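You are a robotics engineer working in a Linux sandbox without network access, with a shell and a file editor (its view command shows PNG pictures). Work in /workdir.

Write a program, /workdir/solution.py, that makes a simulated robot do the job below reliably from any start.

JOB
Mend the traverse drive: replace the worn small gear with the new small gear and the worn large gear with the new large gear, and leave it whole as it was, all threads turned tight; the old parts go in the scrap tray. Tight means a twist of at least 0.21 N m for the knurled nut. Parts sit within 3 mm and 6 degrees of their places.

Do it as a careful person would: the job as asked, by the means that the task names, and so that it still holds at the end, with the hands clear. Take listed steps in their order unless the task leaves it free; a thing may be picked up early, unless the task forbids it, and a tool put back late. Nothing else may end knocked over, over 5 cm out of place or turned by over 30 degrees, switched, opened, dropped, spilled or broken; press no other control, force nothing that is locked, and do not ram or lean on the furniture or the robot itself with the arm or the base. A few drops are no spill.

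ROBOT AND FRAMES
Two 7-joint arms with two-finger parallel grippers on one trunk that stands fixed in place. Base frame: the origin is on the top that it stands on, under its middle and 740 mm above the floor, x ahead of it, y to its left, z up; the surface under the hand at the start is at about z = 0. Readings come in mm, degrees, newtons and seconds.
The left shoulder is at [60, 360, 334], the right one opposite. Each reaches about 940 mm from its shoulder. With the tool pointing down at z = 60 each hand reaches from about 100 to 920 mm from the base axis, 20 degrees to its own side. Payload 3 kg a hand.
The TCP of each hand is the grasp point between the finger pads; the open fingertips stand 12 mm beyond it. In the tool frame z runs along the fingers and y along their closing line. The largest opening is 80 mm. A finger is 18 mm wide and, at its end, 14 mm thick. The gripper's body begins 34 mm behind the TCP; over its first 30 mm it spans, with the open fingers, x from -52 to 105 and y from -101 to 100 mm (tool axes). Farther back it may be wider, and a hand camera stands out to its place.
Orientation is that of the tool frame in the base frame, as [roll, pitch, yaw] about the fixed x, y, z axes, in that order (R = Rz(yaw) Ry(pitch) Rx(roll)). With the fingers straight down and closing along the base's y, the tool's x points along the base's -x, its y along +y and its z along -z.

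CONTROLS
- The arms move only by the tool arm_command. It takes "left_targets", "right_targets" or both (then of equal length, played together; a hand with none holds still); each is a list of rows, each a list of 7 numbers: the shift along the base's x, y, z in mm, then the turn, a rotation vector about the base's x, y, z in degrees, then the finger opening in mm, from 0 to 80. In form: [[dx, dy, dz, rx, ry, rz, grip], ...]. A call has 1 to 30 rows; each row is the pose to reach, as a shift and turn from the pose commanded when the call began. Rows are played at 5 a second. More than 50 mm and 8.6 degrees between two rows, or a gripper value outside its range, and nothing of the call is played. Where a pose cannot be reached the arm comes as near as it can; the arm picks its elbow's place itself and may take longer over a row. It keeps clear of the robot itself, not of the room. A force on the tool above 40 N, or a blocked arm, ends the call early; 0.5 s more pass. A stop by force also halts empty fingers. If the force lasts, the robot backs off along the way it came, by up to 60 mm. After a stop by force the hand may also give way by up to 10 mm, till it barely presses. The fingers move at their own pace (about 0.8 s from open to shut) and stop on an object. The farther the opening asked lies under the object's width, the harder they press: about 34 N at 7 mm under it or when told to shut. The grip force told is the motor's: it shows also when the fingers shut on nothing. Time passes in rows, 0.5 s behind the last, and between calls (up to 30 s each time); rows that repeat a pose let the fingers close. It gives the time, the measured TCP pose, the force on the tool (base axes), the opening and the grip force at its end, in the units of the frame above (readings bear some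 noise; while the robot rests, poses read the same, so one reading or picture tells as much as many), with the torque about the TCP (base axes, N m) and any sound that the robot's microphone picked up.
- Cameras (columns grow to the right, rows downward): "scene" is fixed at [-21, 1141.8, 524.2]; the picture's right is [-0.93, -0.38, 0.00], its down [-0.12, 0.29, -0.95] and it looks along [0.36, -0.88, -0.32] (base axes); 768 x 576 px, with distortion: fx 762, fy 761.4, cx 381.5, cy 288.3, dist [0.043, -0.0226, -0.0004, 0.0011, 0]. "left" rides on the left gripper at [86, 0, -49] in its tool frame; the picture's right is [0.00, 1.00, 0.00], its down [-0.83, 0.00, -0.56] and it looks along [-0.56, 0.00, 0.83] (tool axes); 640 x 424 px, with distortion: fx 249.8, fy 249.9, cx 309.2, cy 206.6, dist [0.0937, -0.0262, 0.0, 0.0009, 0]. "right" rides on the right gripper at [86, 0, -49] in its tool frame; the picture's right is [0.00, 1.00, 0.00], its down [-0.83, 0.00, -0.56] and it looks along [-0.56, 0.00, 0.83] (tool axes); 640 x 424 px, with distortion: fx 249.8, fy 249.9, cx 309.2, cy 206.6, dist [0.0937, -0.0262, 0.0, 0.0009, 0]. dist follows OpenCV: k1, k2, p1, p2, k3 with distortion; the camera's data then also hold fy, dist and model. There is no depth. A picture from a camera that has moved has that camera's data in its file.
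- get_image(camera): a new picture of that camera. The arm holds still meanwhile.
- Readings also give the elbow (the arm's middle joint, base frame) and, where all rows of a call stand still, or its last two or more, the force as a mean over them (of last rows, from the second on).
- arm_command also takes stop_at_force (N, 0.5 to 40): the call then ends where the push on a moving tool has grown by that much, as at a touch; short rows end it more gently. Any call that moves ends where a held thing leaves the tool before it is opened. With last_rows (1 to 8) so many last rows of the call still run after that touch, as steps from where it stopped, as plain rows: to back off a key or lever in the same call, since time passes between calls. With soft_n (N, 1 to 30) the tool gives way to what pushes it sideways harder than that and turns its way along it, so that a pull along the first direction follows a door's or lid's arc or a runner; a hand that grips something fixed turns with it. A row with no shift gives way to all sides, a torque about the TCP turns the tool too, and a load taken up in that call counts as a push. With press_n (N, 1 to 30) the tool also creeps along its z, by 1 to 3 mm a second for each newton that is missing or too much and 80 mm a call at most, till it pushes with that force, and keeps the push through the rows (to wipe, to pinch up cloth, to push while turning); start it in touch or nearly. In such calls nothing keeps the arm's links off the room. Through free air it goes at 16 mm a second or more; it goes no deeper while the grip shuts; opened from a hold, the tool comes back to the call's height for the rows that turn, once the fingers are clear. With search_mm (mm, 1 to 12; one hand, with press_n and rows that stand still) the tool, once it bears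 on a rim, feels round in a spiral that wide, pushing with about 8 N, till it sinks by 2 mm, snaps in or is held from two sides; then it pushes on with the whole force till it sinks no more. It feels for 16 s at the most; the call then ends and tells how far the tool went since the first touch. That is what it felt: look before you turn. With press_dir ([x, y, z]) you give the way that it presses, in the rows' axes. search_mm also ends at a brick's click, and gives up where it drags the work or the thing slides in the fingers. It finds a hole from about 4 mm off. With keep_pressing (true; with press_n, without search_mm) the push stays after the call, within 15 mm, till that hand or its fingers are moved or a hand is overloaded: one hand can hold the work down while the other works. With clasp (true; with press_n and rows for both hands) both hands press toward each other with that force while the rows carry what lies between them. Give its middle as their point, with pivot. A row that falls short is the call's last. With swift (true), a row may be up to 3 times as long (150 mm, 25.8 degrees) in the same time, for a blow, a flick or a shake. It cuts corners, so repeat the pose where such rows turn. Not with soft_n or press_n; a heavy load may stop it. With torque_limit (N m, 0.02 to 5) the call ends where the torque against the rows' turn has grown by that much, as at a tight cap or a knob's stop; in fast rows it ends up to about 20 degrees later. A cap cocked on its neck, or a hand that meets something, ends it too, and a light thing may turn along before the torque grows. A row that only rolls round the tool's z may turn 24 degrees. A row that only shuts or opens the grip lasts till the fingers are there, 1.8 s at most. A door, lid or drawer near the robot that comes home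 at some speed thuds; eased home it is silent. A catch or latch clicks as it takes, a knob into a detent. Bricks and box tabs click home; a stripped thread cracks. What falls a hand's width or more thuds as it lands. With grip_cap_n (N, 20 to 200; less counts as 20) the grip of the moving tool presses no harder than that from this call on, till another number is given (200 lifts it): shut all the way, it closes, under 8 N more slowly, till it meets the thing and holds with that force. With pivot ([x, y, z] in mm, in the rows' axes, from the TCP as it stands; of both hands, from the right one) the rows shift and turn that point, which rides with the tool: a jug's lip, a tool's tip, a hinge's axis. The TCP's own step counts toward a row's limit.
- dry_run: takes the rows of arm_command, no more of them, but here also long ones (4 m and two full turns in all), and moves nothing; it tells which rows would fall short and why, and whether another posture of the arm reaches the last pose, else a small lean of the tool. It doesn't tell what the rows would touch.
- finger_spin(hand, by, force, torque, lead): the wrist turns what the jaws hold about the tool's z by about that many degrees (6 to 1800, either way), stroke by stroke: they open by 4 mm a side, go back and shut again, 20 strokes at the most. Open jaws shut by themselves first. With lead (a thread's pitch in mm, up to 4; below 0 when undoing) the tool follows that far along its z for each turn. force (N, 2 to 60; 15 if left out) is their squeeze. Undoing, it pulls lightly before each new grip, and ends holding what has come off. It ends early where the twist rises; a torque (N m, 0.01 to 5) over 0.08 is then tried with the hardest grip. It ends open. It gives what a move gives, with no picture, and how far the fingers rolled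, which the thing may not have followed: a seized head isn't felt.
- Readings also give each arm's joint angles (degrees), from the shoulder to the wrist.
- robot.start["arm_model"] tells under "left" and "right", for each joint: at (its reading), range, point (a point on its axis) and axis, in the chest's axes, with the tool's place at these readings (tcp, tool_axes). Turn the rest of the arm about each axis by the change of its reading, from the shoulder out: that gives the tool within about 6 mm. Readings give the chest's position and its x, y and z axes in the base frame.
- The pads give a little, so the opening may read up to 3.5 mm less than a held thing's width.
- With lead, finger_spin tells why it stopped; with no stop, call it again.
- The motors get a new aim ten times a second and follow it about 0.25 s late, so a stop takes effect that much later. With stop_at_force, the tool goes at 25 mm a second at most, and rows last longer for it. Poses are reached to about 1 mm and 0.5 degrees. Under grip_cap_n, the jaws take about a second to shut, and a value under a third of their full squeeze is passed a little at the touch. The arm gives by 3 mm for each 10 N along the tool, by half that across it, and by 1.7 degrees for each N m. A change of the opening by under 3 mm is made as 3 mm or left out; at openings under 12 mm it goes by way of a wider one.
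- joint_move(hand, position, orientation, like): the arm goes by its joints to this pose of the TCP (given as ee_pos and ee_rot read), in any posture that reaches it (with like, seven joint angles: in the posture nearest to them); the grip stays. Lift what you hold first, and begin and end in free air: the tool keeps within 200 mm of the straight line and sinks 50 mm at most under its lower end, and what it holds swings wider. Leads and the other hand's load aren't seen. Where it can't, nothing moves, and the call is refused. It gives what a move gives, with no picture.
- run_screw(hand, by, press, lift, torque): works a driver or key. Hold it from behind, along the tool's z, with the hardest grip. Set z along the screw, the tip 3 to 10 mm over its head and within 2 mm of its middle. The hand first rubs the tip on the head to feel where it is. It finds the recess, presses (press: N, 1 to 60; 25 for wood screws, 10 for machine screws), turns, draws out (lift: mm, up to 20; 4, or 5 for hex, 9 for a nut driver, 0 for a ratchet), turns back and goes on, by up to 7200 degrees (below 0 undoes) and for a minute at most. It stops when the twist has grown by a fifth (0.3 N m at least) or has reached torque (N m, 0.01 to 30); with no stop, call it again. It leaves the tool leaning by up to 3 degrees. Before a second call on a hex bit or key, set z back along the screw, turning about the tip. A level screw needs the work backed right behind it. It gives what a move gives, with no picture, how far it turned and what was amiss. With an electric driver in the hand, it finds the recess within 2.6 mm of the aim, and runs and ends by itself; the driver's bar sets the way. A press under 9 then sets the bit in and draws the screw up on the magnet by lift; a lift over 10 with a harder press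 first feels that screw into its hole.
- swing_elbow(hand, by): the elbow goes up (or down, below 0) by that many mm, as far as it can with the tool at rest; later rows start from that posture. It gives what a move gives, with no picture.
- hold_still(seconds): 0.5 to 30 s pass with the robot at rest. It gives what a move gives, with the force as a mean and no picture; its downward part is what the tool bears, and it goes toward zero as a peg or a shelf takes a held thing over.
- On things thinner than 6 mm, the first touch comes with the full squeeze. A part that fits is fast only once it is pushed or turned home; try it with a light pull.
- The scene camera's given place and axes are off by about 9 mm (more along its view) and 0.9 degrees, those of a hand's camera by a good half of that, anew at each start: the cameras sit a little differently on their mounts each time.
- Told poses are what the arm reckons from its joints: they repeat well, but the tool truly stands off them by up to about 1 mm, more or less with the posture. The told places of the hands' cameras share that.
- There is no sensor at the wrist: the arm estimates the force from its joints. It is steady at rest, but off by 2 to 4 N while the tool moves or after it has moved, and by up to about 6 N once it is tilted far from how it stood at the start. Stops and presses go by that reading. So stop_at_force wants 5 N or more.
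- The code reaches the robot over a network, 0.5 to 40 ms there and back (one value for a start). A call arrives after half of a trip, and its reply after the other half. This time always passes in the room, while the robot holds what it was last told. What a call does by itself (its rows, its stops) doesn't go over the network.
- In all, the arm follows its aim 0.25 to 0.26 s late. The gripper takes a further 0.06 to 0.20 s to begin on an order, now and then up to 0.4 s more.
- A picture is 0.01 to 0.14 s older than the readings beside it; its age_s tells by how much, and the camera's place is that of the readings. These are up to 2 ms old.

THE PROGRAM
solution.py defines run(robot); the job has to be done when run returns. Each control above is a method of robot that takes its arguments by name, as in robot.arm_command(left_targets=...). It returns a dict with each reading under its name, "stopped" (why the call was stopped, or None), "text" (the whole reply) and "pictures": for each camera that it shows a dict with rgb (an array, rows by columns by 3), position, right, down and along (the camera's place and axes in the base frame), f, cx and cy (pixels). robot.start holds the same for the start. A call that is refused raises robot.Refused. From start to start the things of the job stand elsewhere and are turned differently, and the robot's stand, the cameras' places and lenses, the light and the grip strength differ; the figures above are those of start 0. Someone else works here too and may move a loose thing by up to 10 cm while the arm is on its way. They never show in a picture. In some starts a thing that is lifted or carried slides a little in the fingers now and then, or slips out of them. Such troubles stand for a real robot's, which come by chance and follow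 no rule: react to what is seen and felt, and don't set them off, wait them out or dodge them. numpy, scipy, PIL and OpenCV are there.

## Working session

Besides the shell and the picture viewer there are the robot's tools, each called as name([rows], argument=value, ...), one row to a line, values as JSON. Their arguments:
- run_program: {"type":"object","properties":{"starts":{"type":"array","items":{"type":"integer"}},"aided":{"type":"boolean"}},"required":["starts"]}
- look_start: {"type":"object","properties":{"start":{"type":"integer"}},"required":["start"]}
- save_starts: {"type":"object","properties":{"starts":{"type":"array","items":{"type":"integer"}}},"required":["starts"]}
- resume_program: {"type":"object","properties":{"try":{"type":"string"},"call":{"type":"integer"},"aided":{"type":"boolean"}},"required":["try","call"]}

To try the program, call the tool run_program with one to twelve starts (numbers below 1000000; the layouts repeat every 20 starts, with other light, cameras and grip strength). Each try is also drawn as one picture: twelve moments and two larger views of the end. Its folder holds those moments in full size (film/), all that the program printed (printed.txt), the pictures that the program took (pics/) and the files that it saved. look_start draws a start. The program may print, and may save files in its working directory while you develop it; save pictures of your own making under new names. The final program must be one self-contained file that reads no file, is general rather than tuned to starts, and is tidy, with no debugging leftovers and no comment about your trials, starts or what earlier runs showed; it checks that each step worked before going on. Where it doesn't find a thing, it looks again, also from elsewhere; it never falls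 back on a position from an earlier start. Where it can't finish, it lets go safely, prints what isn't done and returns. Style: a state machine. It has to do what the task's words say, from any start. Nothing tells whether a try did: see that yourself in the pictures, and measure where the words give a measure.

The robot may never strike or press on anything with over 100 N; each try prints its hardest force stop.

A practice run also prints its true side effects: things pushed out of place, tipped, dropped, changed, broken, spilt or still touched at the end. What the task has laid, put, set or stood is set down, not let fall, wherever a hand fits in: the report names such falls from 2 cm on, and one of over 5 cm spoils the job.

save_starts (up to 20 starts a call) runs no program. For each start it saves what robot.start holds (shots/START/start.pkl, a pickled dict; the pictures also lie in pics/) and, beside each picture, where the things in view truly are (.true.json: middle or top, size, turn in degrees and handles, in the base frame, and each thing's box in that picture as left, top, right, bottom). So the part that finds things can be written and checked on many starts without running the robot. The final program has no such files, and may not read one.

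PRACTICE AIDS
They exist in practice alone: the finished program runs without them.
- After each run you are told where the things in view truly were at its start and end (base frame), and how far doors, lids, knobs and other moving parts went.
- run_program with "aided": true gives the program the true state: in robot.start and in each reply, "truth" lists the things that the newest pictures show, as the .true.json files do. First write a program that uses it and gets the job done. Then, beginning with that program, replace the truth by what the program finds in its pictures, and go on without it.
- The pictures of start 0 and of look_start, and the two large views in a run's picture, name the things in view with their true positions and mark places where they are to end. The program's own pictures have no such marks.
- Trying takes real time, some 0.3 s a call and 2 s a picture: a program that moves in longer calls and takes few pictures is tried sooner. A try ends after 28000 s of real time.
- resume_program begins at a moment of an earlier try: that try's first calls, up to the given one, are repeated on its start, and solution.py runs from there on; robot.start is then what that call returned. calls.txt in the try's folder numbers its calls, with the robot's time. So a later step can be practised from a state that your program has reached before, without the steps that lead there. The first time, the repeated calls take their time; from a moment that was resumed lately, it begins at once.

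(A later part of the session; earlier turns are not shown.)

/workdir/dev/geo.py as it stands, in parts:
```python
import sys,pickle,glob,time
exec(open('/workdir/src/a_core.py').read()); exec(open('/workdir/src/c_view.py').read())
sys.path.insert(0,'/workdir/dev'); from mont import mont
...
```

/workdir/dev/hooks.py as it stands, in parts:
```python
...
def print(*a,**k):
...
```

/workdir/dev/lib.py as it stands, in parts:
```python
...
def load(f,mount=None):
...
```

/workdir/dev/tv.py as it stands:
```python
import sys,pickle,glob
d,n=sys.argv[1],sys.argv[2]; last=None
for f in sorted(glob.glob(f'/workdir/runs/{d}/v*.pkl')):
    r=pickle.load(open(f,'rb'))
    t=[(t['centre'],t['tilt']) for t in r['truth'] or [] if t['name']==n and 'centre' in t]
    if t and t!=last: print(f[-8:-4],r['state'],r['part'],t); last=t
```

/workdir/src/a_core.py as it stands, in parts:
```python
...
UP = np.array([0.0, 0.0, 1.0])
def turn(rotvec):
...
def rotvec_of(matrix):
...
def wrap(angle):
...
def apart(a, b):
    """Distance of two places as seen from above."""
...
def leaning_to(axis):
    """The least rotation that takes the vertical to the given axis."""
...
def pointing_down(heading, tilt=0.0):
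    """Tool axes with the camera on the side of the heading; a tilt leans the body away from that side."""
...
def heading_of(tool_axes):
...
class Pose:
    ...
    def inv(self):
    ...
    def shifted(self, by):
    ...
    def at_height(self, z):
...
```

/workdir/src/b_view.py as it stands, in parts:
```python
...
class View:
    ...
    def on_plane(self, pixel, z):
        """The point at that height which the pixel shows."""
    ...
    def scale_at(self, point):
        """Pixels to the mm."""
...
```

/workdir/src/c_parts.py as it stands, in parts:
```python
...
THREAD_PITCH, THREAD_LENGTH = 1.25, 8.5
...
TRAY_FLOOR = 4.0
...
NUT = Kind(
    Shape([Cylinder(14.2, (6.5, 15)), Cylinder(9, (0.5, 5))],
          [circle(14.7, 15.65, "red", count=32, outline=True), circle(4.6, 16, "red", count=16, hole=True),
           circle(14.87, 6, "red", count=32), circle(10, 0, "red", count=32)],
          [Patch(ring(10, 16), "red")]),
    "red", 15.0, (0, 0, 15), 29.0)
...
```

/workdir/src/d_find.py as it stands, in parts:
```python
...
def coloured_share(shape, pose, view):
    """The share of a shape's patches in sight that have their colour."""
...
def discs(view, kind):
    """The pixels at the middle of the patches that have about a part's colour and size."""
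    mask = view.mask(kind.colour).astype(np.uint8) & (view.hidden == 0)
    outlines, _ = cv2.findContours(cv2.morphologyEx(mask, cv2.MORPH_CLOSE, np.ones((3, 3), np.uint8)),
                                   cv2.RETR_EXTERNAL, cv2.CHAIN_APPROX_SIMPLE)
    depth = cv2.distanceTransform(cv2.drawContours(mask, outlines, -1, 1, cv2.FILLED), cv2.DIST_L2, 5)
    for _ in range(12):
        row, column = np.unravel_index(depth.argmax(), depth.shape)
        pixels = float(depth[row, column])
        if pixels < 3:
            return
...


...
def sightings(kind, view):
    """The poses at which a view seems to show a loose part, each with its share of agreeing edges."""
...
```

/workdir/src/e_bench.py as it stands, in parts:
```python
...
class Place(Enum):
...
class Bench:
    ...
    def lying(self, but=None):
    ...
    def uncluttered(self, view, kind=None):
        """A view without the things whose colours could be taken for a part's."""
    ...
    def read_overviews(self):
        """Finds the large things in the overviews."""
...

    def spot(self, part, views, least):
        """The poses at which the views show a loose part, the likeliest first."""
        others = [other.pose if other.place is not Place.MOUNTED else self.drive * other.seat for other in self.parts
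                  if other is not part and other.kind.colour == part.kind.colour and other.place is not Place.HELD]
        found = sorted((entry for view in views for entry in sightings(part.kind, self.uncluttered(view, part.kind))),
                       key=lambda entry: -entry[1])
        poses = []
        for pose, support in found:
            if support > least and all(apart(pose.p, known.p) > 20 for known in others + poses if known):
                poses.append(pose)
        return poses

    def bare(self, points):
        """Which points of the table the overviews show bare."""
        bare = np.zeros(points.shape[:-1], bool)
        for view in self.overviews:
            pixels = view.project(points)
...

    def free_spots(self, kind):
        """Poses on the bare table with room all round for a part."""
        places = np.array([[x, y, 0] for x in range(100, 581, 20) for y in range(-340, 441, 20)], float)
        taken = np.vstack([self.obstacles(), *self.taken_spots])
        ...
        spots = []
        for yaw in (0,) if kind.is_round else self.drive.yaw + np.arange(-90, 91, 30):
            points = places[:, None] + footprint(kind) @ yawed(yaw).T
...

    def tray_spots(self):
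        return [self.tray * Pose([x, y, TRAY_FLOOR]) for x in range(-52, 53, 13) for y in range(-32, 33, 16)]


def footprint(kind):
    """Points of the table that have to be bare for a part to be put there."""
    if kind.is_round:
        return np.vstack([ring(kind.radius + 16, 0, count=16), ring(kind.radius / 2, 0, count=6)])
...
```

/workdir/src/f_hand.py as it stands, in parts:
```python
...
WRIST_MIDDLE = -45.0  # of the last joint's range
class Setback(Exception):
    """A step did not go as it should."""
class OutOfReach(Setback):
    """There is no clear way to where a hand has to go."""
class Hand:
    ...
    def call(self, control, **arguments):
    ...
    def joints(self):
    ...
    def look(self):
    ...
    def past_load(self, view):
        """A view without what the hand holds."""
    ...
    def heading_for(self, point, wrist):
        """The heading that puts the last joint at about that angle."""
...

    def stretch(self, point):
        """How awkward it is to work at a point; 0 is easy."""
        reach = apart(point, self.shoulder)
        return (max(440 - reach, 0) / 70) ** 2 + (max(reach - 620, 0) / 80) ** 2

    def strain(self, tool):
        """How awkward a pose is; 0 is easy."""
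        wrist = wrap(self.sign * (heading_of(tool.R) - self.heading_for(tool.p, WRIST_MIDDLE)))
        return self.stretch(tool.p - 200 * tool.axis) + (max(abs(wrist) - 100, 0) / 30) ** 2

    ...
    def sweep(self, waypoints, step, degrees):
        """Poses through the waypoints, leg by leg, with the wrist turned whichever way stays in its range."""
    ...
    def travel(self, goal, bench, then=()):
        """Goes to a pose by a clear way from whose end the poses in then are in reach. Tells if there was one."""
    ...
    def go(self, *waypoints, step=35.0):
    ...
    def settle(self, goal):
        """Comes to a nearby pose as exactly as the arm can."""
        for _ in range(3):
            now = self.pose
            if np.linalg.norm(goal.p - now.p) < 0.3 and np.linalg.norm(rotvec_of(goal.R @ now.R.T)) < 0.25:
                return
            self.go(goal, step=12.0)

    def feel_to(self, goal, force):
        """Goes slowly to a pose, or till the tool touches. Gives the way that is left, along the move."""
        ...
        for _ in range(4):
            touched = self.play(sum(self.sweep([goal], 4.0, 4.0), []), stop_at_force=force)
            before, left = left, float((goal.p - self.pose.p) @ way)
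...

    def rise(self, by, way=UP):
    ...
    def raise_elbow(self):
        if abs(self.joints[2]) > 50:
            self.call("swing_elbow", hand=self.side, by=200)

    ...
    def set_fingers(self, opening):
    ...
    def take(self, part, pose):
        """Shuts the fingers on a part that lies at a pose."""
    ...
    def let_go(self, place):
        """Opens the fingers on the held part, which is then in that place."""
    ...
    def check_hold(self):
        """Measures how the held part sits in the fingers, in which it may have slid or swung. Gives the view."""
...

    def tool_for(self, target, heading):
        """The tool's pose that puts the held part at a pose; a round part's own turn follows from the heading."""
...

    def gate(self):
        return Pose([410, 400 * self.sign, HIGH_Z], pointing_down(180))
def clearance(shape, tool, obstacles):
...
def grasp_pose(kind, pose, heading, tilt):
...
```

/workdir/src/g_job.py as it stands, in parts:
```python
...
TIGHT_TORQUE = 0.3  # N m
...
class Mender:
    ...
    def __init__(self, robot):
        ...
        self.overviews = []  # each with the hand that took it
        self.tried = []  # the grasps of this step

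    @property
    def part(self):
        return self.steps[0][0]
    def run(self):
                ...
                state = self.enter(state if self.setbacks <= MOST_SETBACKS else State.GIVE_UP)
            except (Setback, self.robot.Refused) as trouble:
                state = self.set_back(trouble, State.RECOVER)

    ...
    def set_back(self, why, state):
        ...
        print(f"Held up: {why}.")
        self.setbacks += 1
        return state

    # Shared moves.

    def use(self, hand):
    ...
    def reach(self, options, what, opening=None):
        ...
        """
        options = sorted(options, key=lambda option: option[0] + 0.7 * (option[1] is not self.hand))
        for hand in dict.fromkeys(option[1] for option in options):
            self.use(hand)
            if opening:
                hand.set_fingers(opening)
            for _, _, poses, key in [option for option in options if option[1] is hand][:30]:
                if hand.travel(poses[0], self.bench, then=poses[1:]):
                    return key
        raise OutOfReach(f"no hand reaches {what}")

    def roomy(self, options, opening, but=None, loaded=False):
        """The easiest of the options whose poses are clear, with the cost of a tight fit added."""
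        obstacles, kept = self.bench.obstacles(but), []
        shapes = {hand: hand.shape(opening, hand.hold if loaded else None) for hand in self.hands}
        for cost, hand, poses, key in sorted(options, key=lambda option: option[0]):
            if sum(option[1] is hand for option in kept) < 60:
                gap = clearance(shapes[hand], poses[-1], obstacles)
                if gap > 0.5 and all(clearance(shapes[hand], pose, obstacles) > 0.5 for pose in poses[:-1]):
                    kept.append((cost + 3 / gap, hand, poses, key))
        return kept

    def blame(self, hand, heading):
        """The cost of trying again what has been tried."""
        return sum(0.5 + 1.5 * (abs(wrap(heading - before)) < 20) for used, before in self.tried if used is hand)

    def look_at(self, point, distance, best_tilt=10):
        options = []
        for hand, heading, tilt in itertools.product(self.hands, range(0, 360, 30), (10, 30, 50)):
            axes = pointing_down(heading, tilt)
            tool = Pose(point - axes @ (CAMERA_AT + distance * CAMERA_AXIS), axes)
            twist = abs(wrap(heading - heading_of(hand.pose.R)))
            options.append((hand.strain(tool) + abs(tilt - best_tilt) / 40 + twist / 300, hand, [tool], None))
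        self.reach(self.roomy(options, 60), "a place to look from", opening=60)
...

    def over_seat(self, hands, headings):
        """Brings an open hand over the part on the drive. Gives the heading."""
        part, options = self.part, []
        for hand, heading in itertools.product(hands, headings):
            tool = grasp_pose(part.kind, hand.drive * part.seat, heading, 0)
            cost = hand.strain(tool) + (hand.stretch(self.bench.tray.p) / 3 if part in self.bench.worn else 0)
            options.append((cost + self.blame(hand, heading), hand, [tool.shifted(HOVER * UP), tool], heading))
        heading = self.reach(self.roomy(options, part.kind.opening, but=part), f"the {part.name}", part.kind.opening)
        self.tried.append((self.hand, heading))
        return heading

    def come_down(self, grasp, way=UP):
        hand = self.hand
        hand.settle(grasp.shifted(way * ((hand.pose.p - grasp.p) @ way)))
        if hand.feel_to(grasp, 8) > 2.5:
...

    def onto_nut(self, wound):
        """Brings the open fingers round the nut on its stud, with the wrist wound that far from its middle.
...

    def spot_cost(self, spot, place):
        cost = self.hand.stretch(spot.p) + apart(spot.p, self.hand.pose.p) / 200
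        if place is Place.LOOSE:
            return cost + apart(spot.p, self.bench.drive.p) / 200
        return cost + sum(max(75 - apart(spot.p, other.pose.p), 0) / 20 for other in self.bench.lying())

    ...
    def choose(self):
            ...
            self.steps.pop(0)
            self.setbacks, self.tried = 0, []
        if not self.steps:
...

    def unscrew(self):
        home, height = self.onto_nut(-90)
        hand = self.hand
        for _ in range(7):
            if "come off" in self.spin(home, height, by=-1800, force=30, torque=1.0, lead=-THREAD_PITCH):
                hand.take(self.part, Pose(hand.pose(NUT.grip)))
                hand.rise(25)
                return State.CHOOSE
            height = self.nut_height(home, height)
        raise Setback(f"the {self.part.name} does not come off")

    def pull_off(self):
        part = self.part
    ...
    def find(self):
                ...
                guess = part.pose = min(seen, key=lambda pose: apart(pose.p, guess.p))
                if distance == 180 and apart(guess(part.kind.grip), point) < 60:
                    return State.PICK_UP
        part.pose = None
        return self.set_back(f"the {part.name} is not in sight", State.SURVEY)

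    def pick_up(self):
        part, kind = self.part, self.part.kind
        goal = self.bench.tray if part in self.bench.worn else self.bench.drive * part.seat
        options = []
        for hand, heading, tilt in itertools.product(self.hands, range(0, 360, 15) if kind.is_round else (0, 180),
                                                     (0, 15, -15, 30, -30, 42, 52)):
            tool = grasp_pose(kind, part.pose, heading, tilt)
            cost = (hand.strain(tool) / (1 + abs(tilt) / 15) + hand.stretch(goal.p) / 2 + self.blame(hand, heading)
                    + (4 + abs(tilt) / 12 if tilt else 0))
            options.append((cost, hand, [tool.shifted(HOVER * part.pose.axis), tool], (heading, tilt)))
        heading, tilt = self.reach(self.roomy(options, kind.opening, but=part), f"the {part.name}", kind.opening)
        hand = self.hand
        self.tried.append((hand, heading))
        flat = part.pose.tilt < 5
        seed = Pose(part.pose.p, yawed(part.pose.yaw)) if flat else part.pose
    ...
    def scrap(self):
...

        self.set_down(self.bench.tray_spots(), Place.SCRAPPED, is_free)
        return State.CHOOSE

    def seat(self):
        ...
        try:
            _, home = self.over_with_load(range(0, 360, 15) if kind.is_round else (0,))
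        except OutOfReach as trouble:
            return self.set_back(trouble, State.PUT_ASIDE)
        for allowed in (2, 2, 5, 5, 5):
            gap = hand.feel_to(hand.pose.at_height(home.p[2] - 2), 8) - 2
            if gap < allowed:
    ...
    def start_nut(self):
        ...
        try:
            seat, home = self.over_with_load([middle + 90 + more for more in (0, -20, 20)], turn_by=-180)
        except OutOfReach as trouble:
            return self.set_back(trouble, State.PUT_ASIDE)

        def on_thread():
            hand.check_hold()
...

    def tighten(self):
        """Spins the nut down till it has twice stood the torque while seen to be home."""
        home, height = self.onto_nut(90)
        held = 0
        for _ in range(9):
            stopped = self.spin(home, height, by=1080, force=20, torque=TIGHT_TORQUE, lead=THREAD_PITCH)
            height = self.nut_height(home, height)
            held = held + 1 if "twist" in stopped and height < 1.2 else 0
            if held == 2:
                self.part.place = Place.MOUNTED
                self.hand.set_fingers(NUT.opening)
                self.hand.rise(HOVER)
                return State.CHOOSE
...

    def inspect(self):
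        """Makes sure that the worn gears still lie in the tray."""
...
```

View /workdir/pics/m.png

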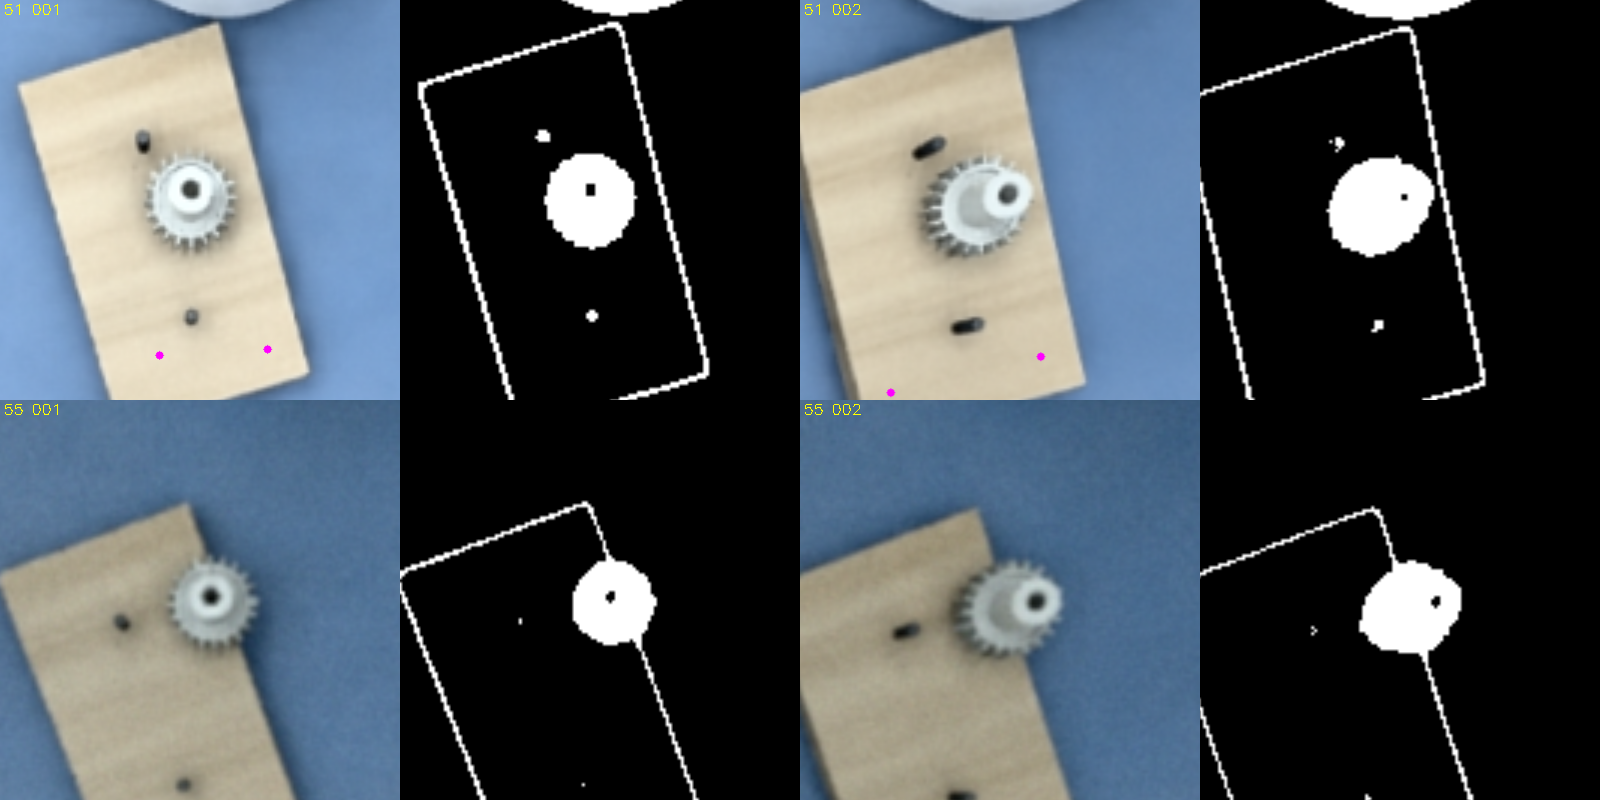

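```bash
cd /workdir/runs; show(){ L=016_start$1/log.txt; n=$(grep -n -E "$2" $L | head -1 | cut -d: -f1); echo "== $1"; sed -n "1,$((n+$4))p" $L | grep -v "dry short" | tail -$(($3+$4)) | sed -E 's/ head pan.*//; s/arm_co //; s/ q \[[^]]*\]//' | cut -c1-${5:-230}; }; show 47 "slipped" 5 9 300; show 55 "slipped" 5 9 300; cd ..; for s in 41 46 47 49 50 51 52 55 56 58; do python dev/held.py 016_start$s | awk '{ if (NF>0) print }' | python -c "
import sys,re
for l in sys.stdin:
    v=re.findall(r'\((-?\d+),(-?\d+),(-?\d+) t(\d+)',l); v=[[int(a) for a in x] for x in v]
    if len(v)>1 and max(abs(a-b) for x in v[1:] for a,b in zip(x,v[0]))>2: print(l.strip()[:150])"; done
```

```text
== 47
[835 c417]   view 55
[835 c417]   best v55 (-0.2,-0.0,14.6 h179.6 t0.1) d [-0.05, -0.05, 0.17] r [0.0, -0.7, 0.0] s 0.77
[835 c417] STATE START_NUT nut at the pinion's end
[840 c419]    r 30  (220.2,99.8,57.2 h-40.9 t0.6) F [0.1, -1.9, 0.6] w 21.8 stopped in row 21 (right hand): the held thing left the tool; the commanded pose is now the measured one
[840 c419] PRINT Held up: the nut at the pinion's end slipped out of the fingers.
[840 c419] STATE RECOVER nut at the pinion's end
[841 c420]    hold_s r 0 {'seconds': 1.0} (220.2,99.8,57.2 h-41.0 t0.6) F [0.3, -1.7, 0.7] w 21.8
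[842 c421]    r 1  (220.2,99.8,57.2 h-41.0 t0.6) F [0.3, -1.6, 0.6] w 44.8
[843 c422]    r 1  (220.2,99.8,57.2 h-41.0 t0.6) F [0.3, -1.6, 0.6] w 44.8
[846 c423]    r 9  (219.6,99.2,99.4 h-41.0 t0.6) F [-0.8, 1.0, -2.4] w 44.8
[846 c423] STATE FIND nut at the pinion's end
[847 c424]    r 1  (219.6,99.2,99.3 h-41.0 t0.7) F [-0.8, 0.9, -2.4] w 59.8
[848 c426]    r 5  (218.5,101.4,107.4 h-30.1 t10.1) F [-0.6, -0.5, -1.3] w 59.8
[848 c427]   view 56
== 55
[1011 c404]   view 70
[1011 c404]   best v70 (-0.6,-0.1,15.3 h-15.4 t0.2) d [-0.35, 0.18, -0.18] r [-0.0, -0.4, 0.0] s 0.85
[1011 c404] STATE START_NUT nut at the far end
[1014 c406]    l 30  (400.5,-20.6,56.7 h57.4 t0.4) F [-0.8, 1.3, 0.2] w 22.3 stopped in row 12 (left hand): the held thing left the tool; the commanded pose is now the measured one
[1014 c406] PRINT Held up: the nut at the far end slipped out of the fingers.
[1014 c406] STATE RECOVER nut at the far end
[1016 c407]    hold_s l 0 {'seconds': 1.0} (400.5,-20.7,56.7 h57.3 t0.4) F [-0.7, 1.5, 0.3] w 22.3
[1017 c408]    l 1  (400.5,-20.6,56.6 h57.3 t0.4) F [-0.9, 1.3, 0.2] w 45.4
[1018 c409]    l 1  (400.5,-20.7,56.6 h57.3 t0.4) F [-0.8, 1.3, 0.4] w 45.4
[1020 c410]    l 9  (400.1,-20.5,99.9 h57.3 t0.4) F [0.0, 0.2, 0.6] w 45.4
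[1020 c410] STATE FIND nut at the far end
[1021 c411]    l 1  (400.1,-20.5,99.8 h57.3 t0.4) F [0.0, 0.1, 0.8] w 60.3
[1022 c413]    l 3  (399.5,-23.8,106.7 h60.1 t10.3) F [-1.4, 0.3, 1.2] w 60.3
[1022 c414]   view 71
t41 056 bridge: (0,-12,9 t0) (1,-12,14 t0)
t47 040 new small ge: (1,-0,10 t26) (1,0,10 t1)
t47 045 new large ge: (1,-0,13 t25) (1,-0,13 t1)
t56 023 nut at the p: (0,0,6 t0) (-0,-0,9 t0)
t56 045 new large ge: (0,-1,13 t14) (-0,-1,13 t2)
```

```bash
cd /workdir; L=runs/016_start50/log.txt; n=$(grep -n "STATE INSPECT" $L | head -1 | cut -d: -f1); sed -n "$n,\$p" $L | grep -v "dry short" | head -14 | sed -E 's/arm_co //; s/ q \[[^]]*\]//' | cut -c1-170; grep " part " $L | sed -n 4,5p
```

```text
[1188 c424] STATE INSPECT 
[1189 c425]    l 1  (219.5,-74.1,110.7 h121.4 t0.0) F [0.1, 0.0, -0.5] w 59.8
[1196 c455]    l 22  (281.4,-326.9,138.3 h-29.9 t10.2) F [-0.1, 0.5, 0.7] w 59.8
[1196 c456]   view 73
[1196 c456] STATE FIND worn small gear
[1197 c457]    swing_ l 0 {'by': 200} (281.5,-326.8,138.3 h-29.8 t10.2) F [-0.1, 0.2, 0.7] w 59.8 left hand out of reach, approached as far as the arm can: row 1
[1198 c463]    swing_ l 0 {'by': 200} (281.5,-326.8,138.2 h-29.8 t10.2) F [-0.1, 0.3, 0.6] w 59.8 left hand out of reach, approached as far as the arm can: row 1
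[1199 c469]    swing_ l 0 {'by': 200} (281.4,-326.8,138.2 h-29.8 t10.2) F [-0.1, 0.5, 0.7] w 59.8 left hand out of reach, approached as far as the arm can: row 1
[1200 c475]    swing_ l 0 {'by': 200} (281.5,-326.8,138.2 h-29.8 t10.2) F [-0.2, 0.5, 0.8] w 59.8 left hand out of reach, approached as far as the arm can: row 1
[1202 c477]    l 6  (243.9,-285.6,119.9 h-60.0 t10.0) F [0.9, -1.4, 0.2] w 59.8
[1202 c478]   view 74
[1202 c478]   sight v74 [('(216.0,-328.5,3.1 h-0.0 t1.4)', 0.93), ('(311.7,-291.3,6.1 h-0.0 t9.9)', 0.62)]
[1202 c478]   part (216.0,-328.5,3.1 h-0.0 t1.4)
[1202 c478] STATE PICK_UP worn small gear
[610 c208]   part (245.3,-287.7,4.0 h0.1 t0.0)
[640 c231]   part (308.6,-288.5,4.0 h0.1 t0.0)
```

```bash
cd /workdir; python dev/tv.py 016_start50 'worn small gear' | tail -4; python - <<'E'
def sub(f,a,b,n=1):
    s=open(f).read(); assert s.count(a)>=1,(f,a[:60]); open(f,'w').write(s.replace(a,b) if n==0 else s.replace(a,b,n))
def between(f,a,b,new):
    s=open(f).read(); i=s.index(a); j=s.index(b,i); open(f,'w').write(s[:i]+new+s[j:])
f='src/f_hand.py'; g='src/g_job.py'; e='src/e_bench.py'; d='src/d_find.py'
between(f,'    def stretch(self','    def strain(','''    def stretch(self, point):
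        """How awkward it is to work at a point: 0 is easy, and from about 3 on it may be out of reach."""
        reach = apart(point, self.shoulder)
        shortfalls = ((390 - reach) / 60, (reach - 680) / 65, (310 - apart(point, (60, -440 * self.sign))) / 25,
                      (190 - apart(point, (0, 0))) / 40)  # own base, full stretch, the other arm's base, the trunk
        return ((reach - 540) / 400) ** 2 + sum(max(shortfall, 0) ** 2 for shortfall in shortfalls)

''')
sub(f,'''        return self.stretch(tool.p - 200 * tool.axis) + (max''','''        return self.stretch(tool.p - 150 * tool.axis) + (max''')
sub(f,'''        if abs(self.joints[2]) > 50:
''','''        if self.readings[self.side + "_elbow"][2] < 480:
''')
sub(f,'self.sweep([goal], 4.0, 4.0)','self.sweep([goal], 2.5, 4.0)')
between(f,'    def tool_for(','    def gate(','''    def tool_for(self, target, heading, lean=0):
        """The tool's pose that puts the held part at a pose.

        A round part's own turn follows from the heading, and it may be made to lean on its edge.
        """
        if not self.part.kind.is_round:
            return target * self.hold.inv()
        upright = pointing_down(heading)
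        axes = leaning_to(upright @ self.hold.axis).T @ upright @ turn([0, lean, 0])
        lift = self.part.kind.radius * np.sin(np.radians(lean))
        return Pose(target.p + lift * UP - axes @ self.hold.p, axes)

''')
between(d,'    mask = view.mask(kind.colour).astype(np.uint8) & (view.hidden == 0)\n    outlines','    for _ in range(12):','''    mask = view.mask(kind.colour).astype(np.uint8) & (view.hidden == 0)
    mask = cv2.morphologyEx(mask, cv2.MORPH_CLOSE, np.ones((3, 3), np.uint8))
    _, labels, stats, middles = cv2.connectedComponentsWithStats(1 - mask, connectivity=4)
    for label, (area, middle) in enumerate(zip(stats[1:, cv2.CC_STAT_AREA], middles[1:]), 1):
        if area < 12 or area < 250 * view.scale_at(view.on_plane(middle, 12)) ** 2:  # a bore or a shadow
            mask[labels == label] = 1
    depth = cv2.distanceTransform(mask, cv2.DIST_L2, 5)
''')
between(e,'    def spot(self','    def bare(','''    def spot(self, part, views, least):
        """The poses at which the views show a loose part, the likeliest first."""
        alike = [other for other in self.parts if other is not part and other.kind.colour == part.kind.colour]
        taken = [self.drive * other.seat for other in alike if other.place is Place.MOUNTED]
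        taken += [other.pose for other in alike if other.kind is part.kind and other in self.lying()]
        kinds = [part.kind] + [other.kind for other in alike if other.kind is not part.kind]
        found = [(support, pose, kind) for view in views for kind in kinds
                 for pose, support in sightings(kind, self.uncluttered(view, kind))]
        poses = []
        for support, pose, kind in sorted(found, key=lambda entry: -entry[0]):
            if support > least and all(apart(pose.p, known.p) > 25 for known in taken):
                taken.append(pose)
                poses += [pose] if kind is part.kind else []
        return poses

''')
sub(e,'for x in range(100, 581, 20)','for x in range(140, 581, 20)')
sub(e,'np.arange(-90, 91, 30)','np.arange(0, 360, 30)')
sub(e,'''    def tray_spots(self):
        return [self.tray * Pose([x, y, TRAY_FLOOR]) for x in range(-52, 53, 13) for y in range(-32, 33, 16)]
''','''    def tray_spots(self):
        return [self.tray * Pose([x, y, TRAY_FLOOR]) for x in range(-52, 53, 13) for y in range(-32, 33, 16)]

    def in_tray(self, pose):
        x, y, z = self.tray.inv()(pose.p)
        return abs(x) < 85 and abs(y) < 65 and z < 22
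''')
between(g,'        options = sorted(options, key=lambda option: option[0] + 0.7','    def blame(','''        options = sorted(options, key=lambda option: option[0] + 0.7 * (option[1] is not self.hand))
        for hand in dict.fromkeys(option[1] for option in options):
            self.use(hand)
            if opening:
                hand.set_fingers(opening)
            failed = []
            for _, owner, poses, key in options:
                if owner is hand and len(failed) < 25 and not any(poses[-1].is_near(pose, 30, 20) for pose in failed):
                    if hand.travel(poses[0], self.bench, then=poses[1:]):
                        return key
                    failed.append(poses[-1])
        raise OutOfReach(f"no hand reaches {what}")

    def roomy(self, options, opening, but=None, loaded=False):
        """The easiest of the options whose poses are clear, with the cost of a tight fit added."""
        obstacles, kept = self.bench.obstacles(but), []
        for hand in self.hands:
            shape, own = hand.shape(opening, hand.hold if loaded else None), []
            for cost, owner, poses, key in sorted(options, key=lambda option: option[0]):
                if owner is hand and len(own) < 200:
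                    gap = clearance(shape, poses[-1], obstacles)
                    if gap > 0.5 and all(clearance(shape, pose, obstacles) > 0.5 for pose in poses[:-1]):
                        own.append((cost + 3 / gap, hand, poses, key))
            kept += own
        return kept

    def errand(self, hand):
        """How awkward it is for a hand to bring the part where it is to end."""
        ends = self.bench.tray_spots() if self.part in self.bench.worn else [hand.drive * self.part.seat]
        return min(hand.stretch(end.p) for end in ends)

''')
sub('src/a_core.py','''    @property
    def axis(self):''','''    def is_near(self, other, distance, angle):
        return np.linalg.norm(self.p - other.p) < distance and np.linalg.norm(rotvec_of(self.R @ other.R.T)) < angle

    @property
    def axis(self):''')
sub(f,'''            now = self.pose
            if np.linalg.norm(goal.p - now.p) < 0.3 and np.linalg.norm(rotvec_of(goal.R @ now.R.T)) < 0.25:
                return
            self.go(goal, step=12.0)
''','''            if not self.pose.is_near(goal, 0.3, 0.25):
                self.go(goal, step=12.0)
''')
sub(g,'''        self.tried = []  # the grasps of this step
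''','''        self.grasp, self.tried = None, []  # hand and heading: the latest, and those of this step that met a setback
''')
sub(g,'''        self.setbacks += 1
        return state
''','''        self.setbacks += 1
        self.tried += [self.grasp] if self.grasp else []
        self.grasp = None
        return state
''')
sub(g,'self.setbacks, self.tried = 0, []','self.setbacks, self.grasp, self.tried = 0, None, []')
between(g,'    def over_seat(','    def come_down(','''    def over_seat(self, hands, headings):
        """Brings an open hand over the part on the drive. Gives the heading."""
        part, options = self.part, []
        for hand in hands:
            errand = self.errand(hand)
            for heading in headings:
                tool = grasp_pose(part.kind, hand.drive * part.seat, heading, 0)
                cost = hand.strain(tool) + errand + self.blame(hand, heading)
                options.append((cost, hand, [tool.shifted(HOVER * UP), tool], heading))
        heading = self.reach(self.roomy(options, part.kind.opening, but=part), f"the {part.name}", part.kind.opening)
        self.grasp = self.hand, heading
        return heading

''')
between(g,'    def onto_nut(','    def spot_cost(','''    def over_nut(self, wound):
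        """Brings the open hand over the nut on its stud, with the wrist wound that far from its middle.

        Gives the tool's pose on the nut, and how far the nut stands above its seat.
        """
        hand = min(self.hands, key=self.errand)
        middle = hand.heading_for((hand.drive * self.part.seat).p, WRIST_MIDDLE)
        heading = self.over_seat([hand], [middle + wound + more for more in (0, -25, 25)])
        view = hand.look()
        seat = self.seat_in(view)
        height = self.height_over(seat, view, (0, 4, 8))
        if height is None:
            self.go_astray(seat, "is not on its stud")
        return grasp_pose(NUT, seat.shifted(max(height, 0) * UP), heading, 0), height

    def spin(self, grasp, **arguments):
        """Comes down round the nut and spins it. Gives why that stopped."""
        hand = self.hand
        self.come_down(grasp)
        self.part.place = Place.STARTED
        stopped = hand.call("finger_spin", hand=hand.side, **arguments)["stopped"] or ""
        hand.opening = min(hand.width, 80.0)
        return stopped

    def set_down(self, spots, place, is_free):
        """Puts the held part down at the best of the spots; is_free(spot, view) checks that from close by."""
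        hand, part, kind = self.hand, self.part, self.part.kind
        hand.check_hold()
        options = []
        for spot in sorted(spots, key=lambda spot: self.spot_cost(spot, place))[:150]:
            cost = self.spot_cost(spot, place)
            for heading, lean in itertools.product(range(0, 360, 30) if kind.is_round else (0,),
                                                   (0, 15) if place is Place.SCRAPPED else (0,)):
                tool = hand.tool_for(spot, heading, lean)
                twist = abs(wrap(heading_of(tool.R) - heading_of(hand.pose.R)))
                options.append((cost + hand.strain(tool) + twist / 200 + lean / 6, hand,
                                [tool.shifted(35 * UP), tool], (spot, heading, lean)))
        spot, heading, lean = self.reach(self.roomy(options, kind.opening, loaded=True), f"a place for the {part.name}")
        if not is_free(spot, hand.past_load(hand.check_hold())):
            raise Setback(f"the place for the {part.name} is not as it was")
        tool = hand.tool_for(spot, heading, lean)
        hand.settle(tool.at_height(hand.pose.p[2]))
        if hand.feel_to(tool.shifted(-4 * UP), 6) > 11:
            self.bench.taken_spots.append(spot(footprint(kind)))
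            raise Setback(f"the {part.name} met something on the way down")
        hand.let_go(place)
        part.pose = Pose([*part.pose.p[:2], spot.p[2]], spot.R)
        hand.rise(HOVER)
        if coloured_share(kind.shape, part.pose, hand.look()) < 0.5:
            self.go_astray(part.pose, "is not where it was put")

''')
sub(g,'''        cost = self.hand.stretch(spot.p) + apart(spot.p, self.hand.pose.p) / 200
        if place is Place.LOOSE:
            return cost + apart(spot.p, self.bench.drive.p) / 200
''','''        cost = self.hand.stretch(spot.p) / 2 + apart(spot.p, self.hand.pose.p) / 200
        if place is Place.LOOSE:
            return cost + apart(spot.p, self.bench.drive.p) / 200 + min(max(h.stretch(spot.p) for h in self.hands), 3) / 3
''')
between(g,'    def unscrew(','    def pull_off(','''    def unscrew(self):
        for _ in range(7):
            grasp, _ = self.over_nut(-90)
            if "come off" in self.spin(grasp, by=-1800, force=30, torque=1.0, lead=-THREAD_PITCH):
                self.hand.take(self.part, Pose(self.hand.pose(NUT.grip)))
                self.hand.rise(25)
                return State.CHOOSE
        raise Setback(f"the {self.part.name} does not come off")

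''')
between(g,'    def tighten(','    def inspect(','''    def tighten(self):
        """Spins the nut down till it stands the torque and is seen to be home."""
        stopped = ""
        for _ in range(7):
            grasp, height = self.over_nut(90)
            if "twist" in stopped and height < 1.5:
                self.part.place = Place.MOUNTED
                return State.CHOOSE
            stopped = self.spin(grasp, by=1080, force=20, torque=TIGHT_TORQUE, lead=THREAD_PITCH)
        raise Setback(f"the {self.part.name} does not get tight")

''')
sub(g,'''                if distance == 180 and apart(guess(part.kind.grip), point) < 60:
                    return State.PICK_UP
''','''                if distance == 180 and apart(guess(part.kind.grip), point) < 60:
                    if part in bench.worn and bench.in_tray(guess):
                        part.place = Place.SCRAPPED
                        return State.CHOOSE
                    return State.PICK_UP
''')
sub(g,'''        goal = self.bench.tray if part in self.bench.worn else self.bench.drive * part.seat
        options = []
''','''        errands, options = {hand: self.errand(hand) for hand in self.hands}, []
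''')
sub(g,'''            cost = (hand.strain(tool) / (1 + abs(tilt) / 15) + hand.stretch(goal.p) / 2 + self.blame(hand, heading)
                    + (4 + abs(tilt) / 12 if tilt else 0))
''','''            cost = hand.strain(tool) + self.blame(hand, heading) + (3 + abs(tilt) / 12 if tilt else errands[hand])
''')
sub(g,'''        self.tried.append((hand, heading))
''','''        self.grasp = hand, heading
''')
sub(g,'''        self.set_down(self.bench.tray_spots(), Place.SCRAPPED, is_free)
        return State.CHOOSE
''','''        self.set_down(self.bench.tray_spots(), Place.SCRAPPED, is_free)
        return State.CHOOSE
''')
sub(g,'''        try:
            _, home = self.over_with_load(range(0, 360, 15) if kind.is_round else (0,))
        except OutOfReach as trouble:
            return self.set_back(trouble, State.PUT_ASIDE)
''','''        _, home = self.over_with_load(range(0, 360, 15) if kind.is_round else (0,))
''')
sub(g,'''        try:
            seat, home = self.over_with_load([middle + 90 + more for more in (0, -20, 20)], turn_by=-180)
        except OutOfReach as trouble:
            return self.set_back(trouble, State.PUT_ASIDE)
''','''        seat, home = self.over_with_load([middle + 90 + more for more in (0, -20, 20)], turn_by=-180)
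''')
sub(g,'''            except (Setback, self.robot.Refused) as trouble:
''','''            except OutOfReach as trouble:
                state = self.set_back(trouble, State.PUT_ASIDE if self.hand and self.hand.part else State.RECOVER)
            except (Setback, self.robot.Refused) as trouble:
''')
E
./build.sh; cat > dev/t12.py <<'E'
# offline: overviews of finished runs -> new gears found?
exec(open('/workdir/dev/lib.py').read())
for d in sorted(glob.glob(f'/workdir/runs/{sys.argv[1]}_*')):
    M={}
    for f in sorted(glob.glob(d+'/v0[1-4]*.pkl'))[5:]:
        r=pickle.load(open(f,'rb'))
        if np.abs(r['mount'][0]).sum()>0: M[r['hand']]=Pose(*r['mount'])
        if len(M)==2: break
    b=Bench(); T={}
    for n in range(1,6):
        h=pickle.load(open(d+f'/v{n:03d}.pkl','rb'))['hand']; V=load(d+f'/v{n:03d}.pkl',M.get(h)); b.overviews.append(V)
        T.update({t['name']:t for t in V.truth or [] if 'centre' in t})
    t0=time.time(); b.read_overviews(); out=''
    for g,n in zip(b.new,('small gear','large gear')):
        p=b.spot(g,b.overviews,0.7); out+=f" {n[:1]}:{len(p)} "+(f"{(p[0]([0,0,12])-T[n]['centre']).round(0)} t{p[0].tilt:.0f}/{T[n]['tilt']}" if p and n in T else '')
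    print(d[-2:],out,f'{time.time()-t0:.0f}s',flush=True)
E
python dev/t12.py 016
```

```text
v032 SCRAP worn small gear [([246.0, -287.0, 51.0], 1)]
v033 SCRAP None [([246.0, -287.0, 16.0], 0)]
v037 SCRAP None [([244.0, -289.0, 16.0], 0)]
v038 FIND None [([215.0, -328.0, 16.0], 0)]
1639 solution.py
41  s:1 [ -1. -10.  16.] t0/0 l:1 [ 3. -2.  7.] t0/0 10s
43  s:1 [3. 1. 7.] t0/0 l:1 [ 2. -9. 14.] t0/0 9s
46  s:1 [ 3. -6. 12.] t1/0 l:1 [-3. -7.  9.] t0/0 13s
47  s:1 [ 1. -0.  7.] t23/27 l:1 [-1. -4.  5.] t24/25 13s
48  s:1 [ 5.  4. 10.] t1/0 l:1 [ 0. -4.  8.] t1/0 9s
49  s:1 [  7. -14.  16.] t2/0 l:1 [ 0. -0.  6.] t1/0 14s
50  s:1 [-1. -3. 11.] t1/0 l:1 [ 2. -1.  4.] t2/0 11s
51  s:1 [ 2. -6.  7.] t1/0 l:1 [-3. -3. 11.] t0/0 11s
52  s:1 [-0.  0.  4.] t2/0 l:1 [ 2. -6.  9.] t1/0 10s
55  s:1 [1. 0. 5.] t2/0 l:1 [ 3. -2.  8.] t1/0 12s
56  s:2 [ -6. -18.  18.] t2/0 l:1 [ 1. -6.  6.] t12/14 16s
58  s:1 [ 1.  3. -4.] t2/0 l:1 [ 2. -0.  3.] t0/0 11s
```

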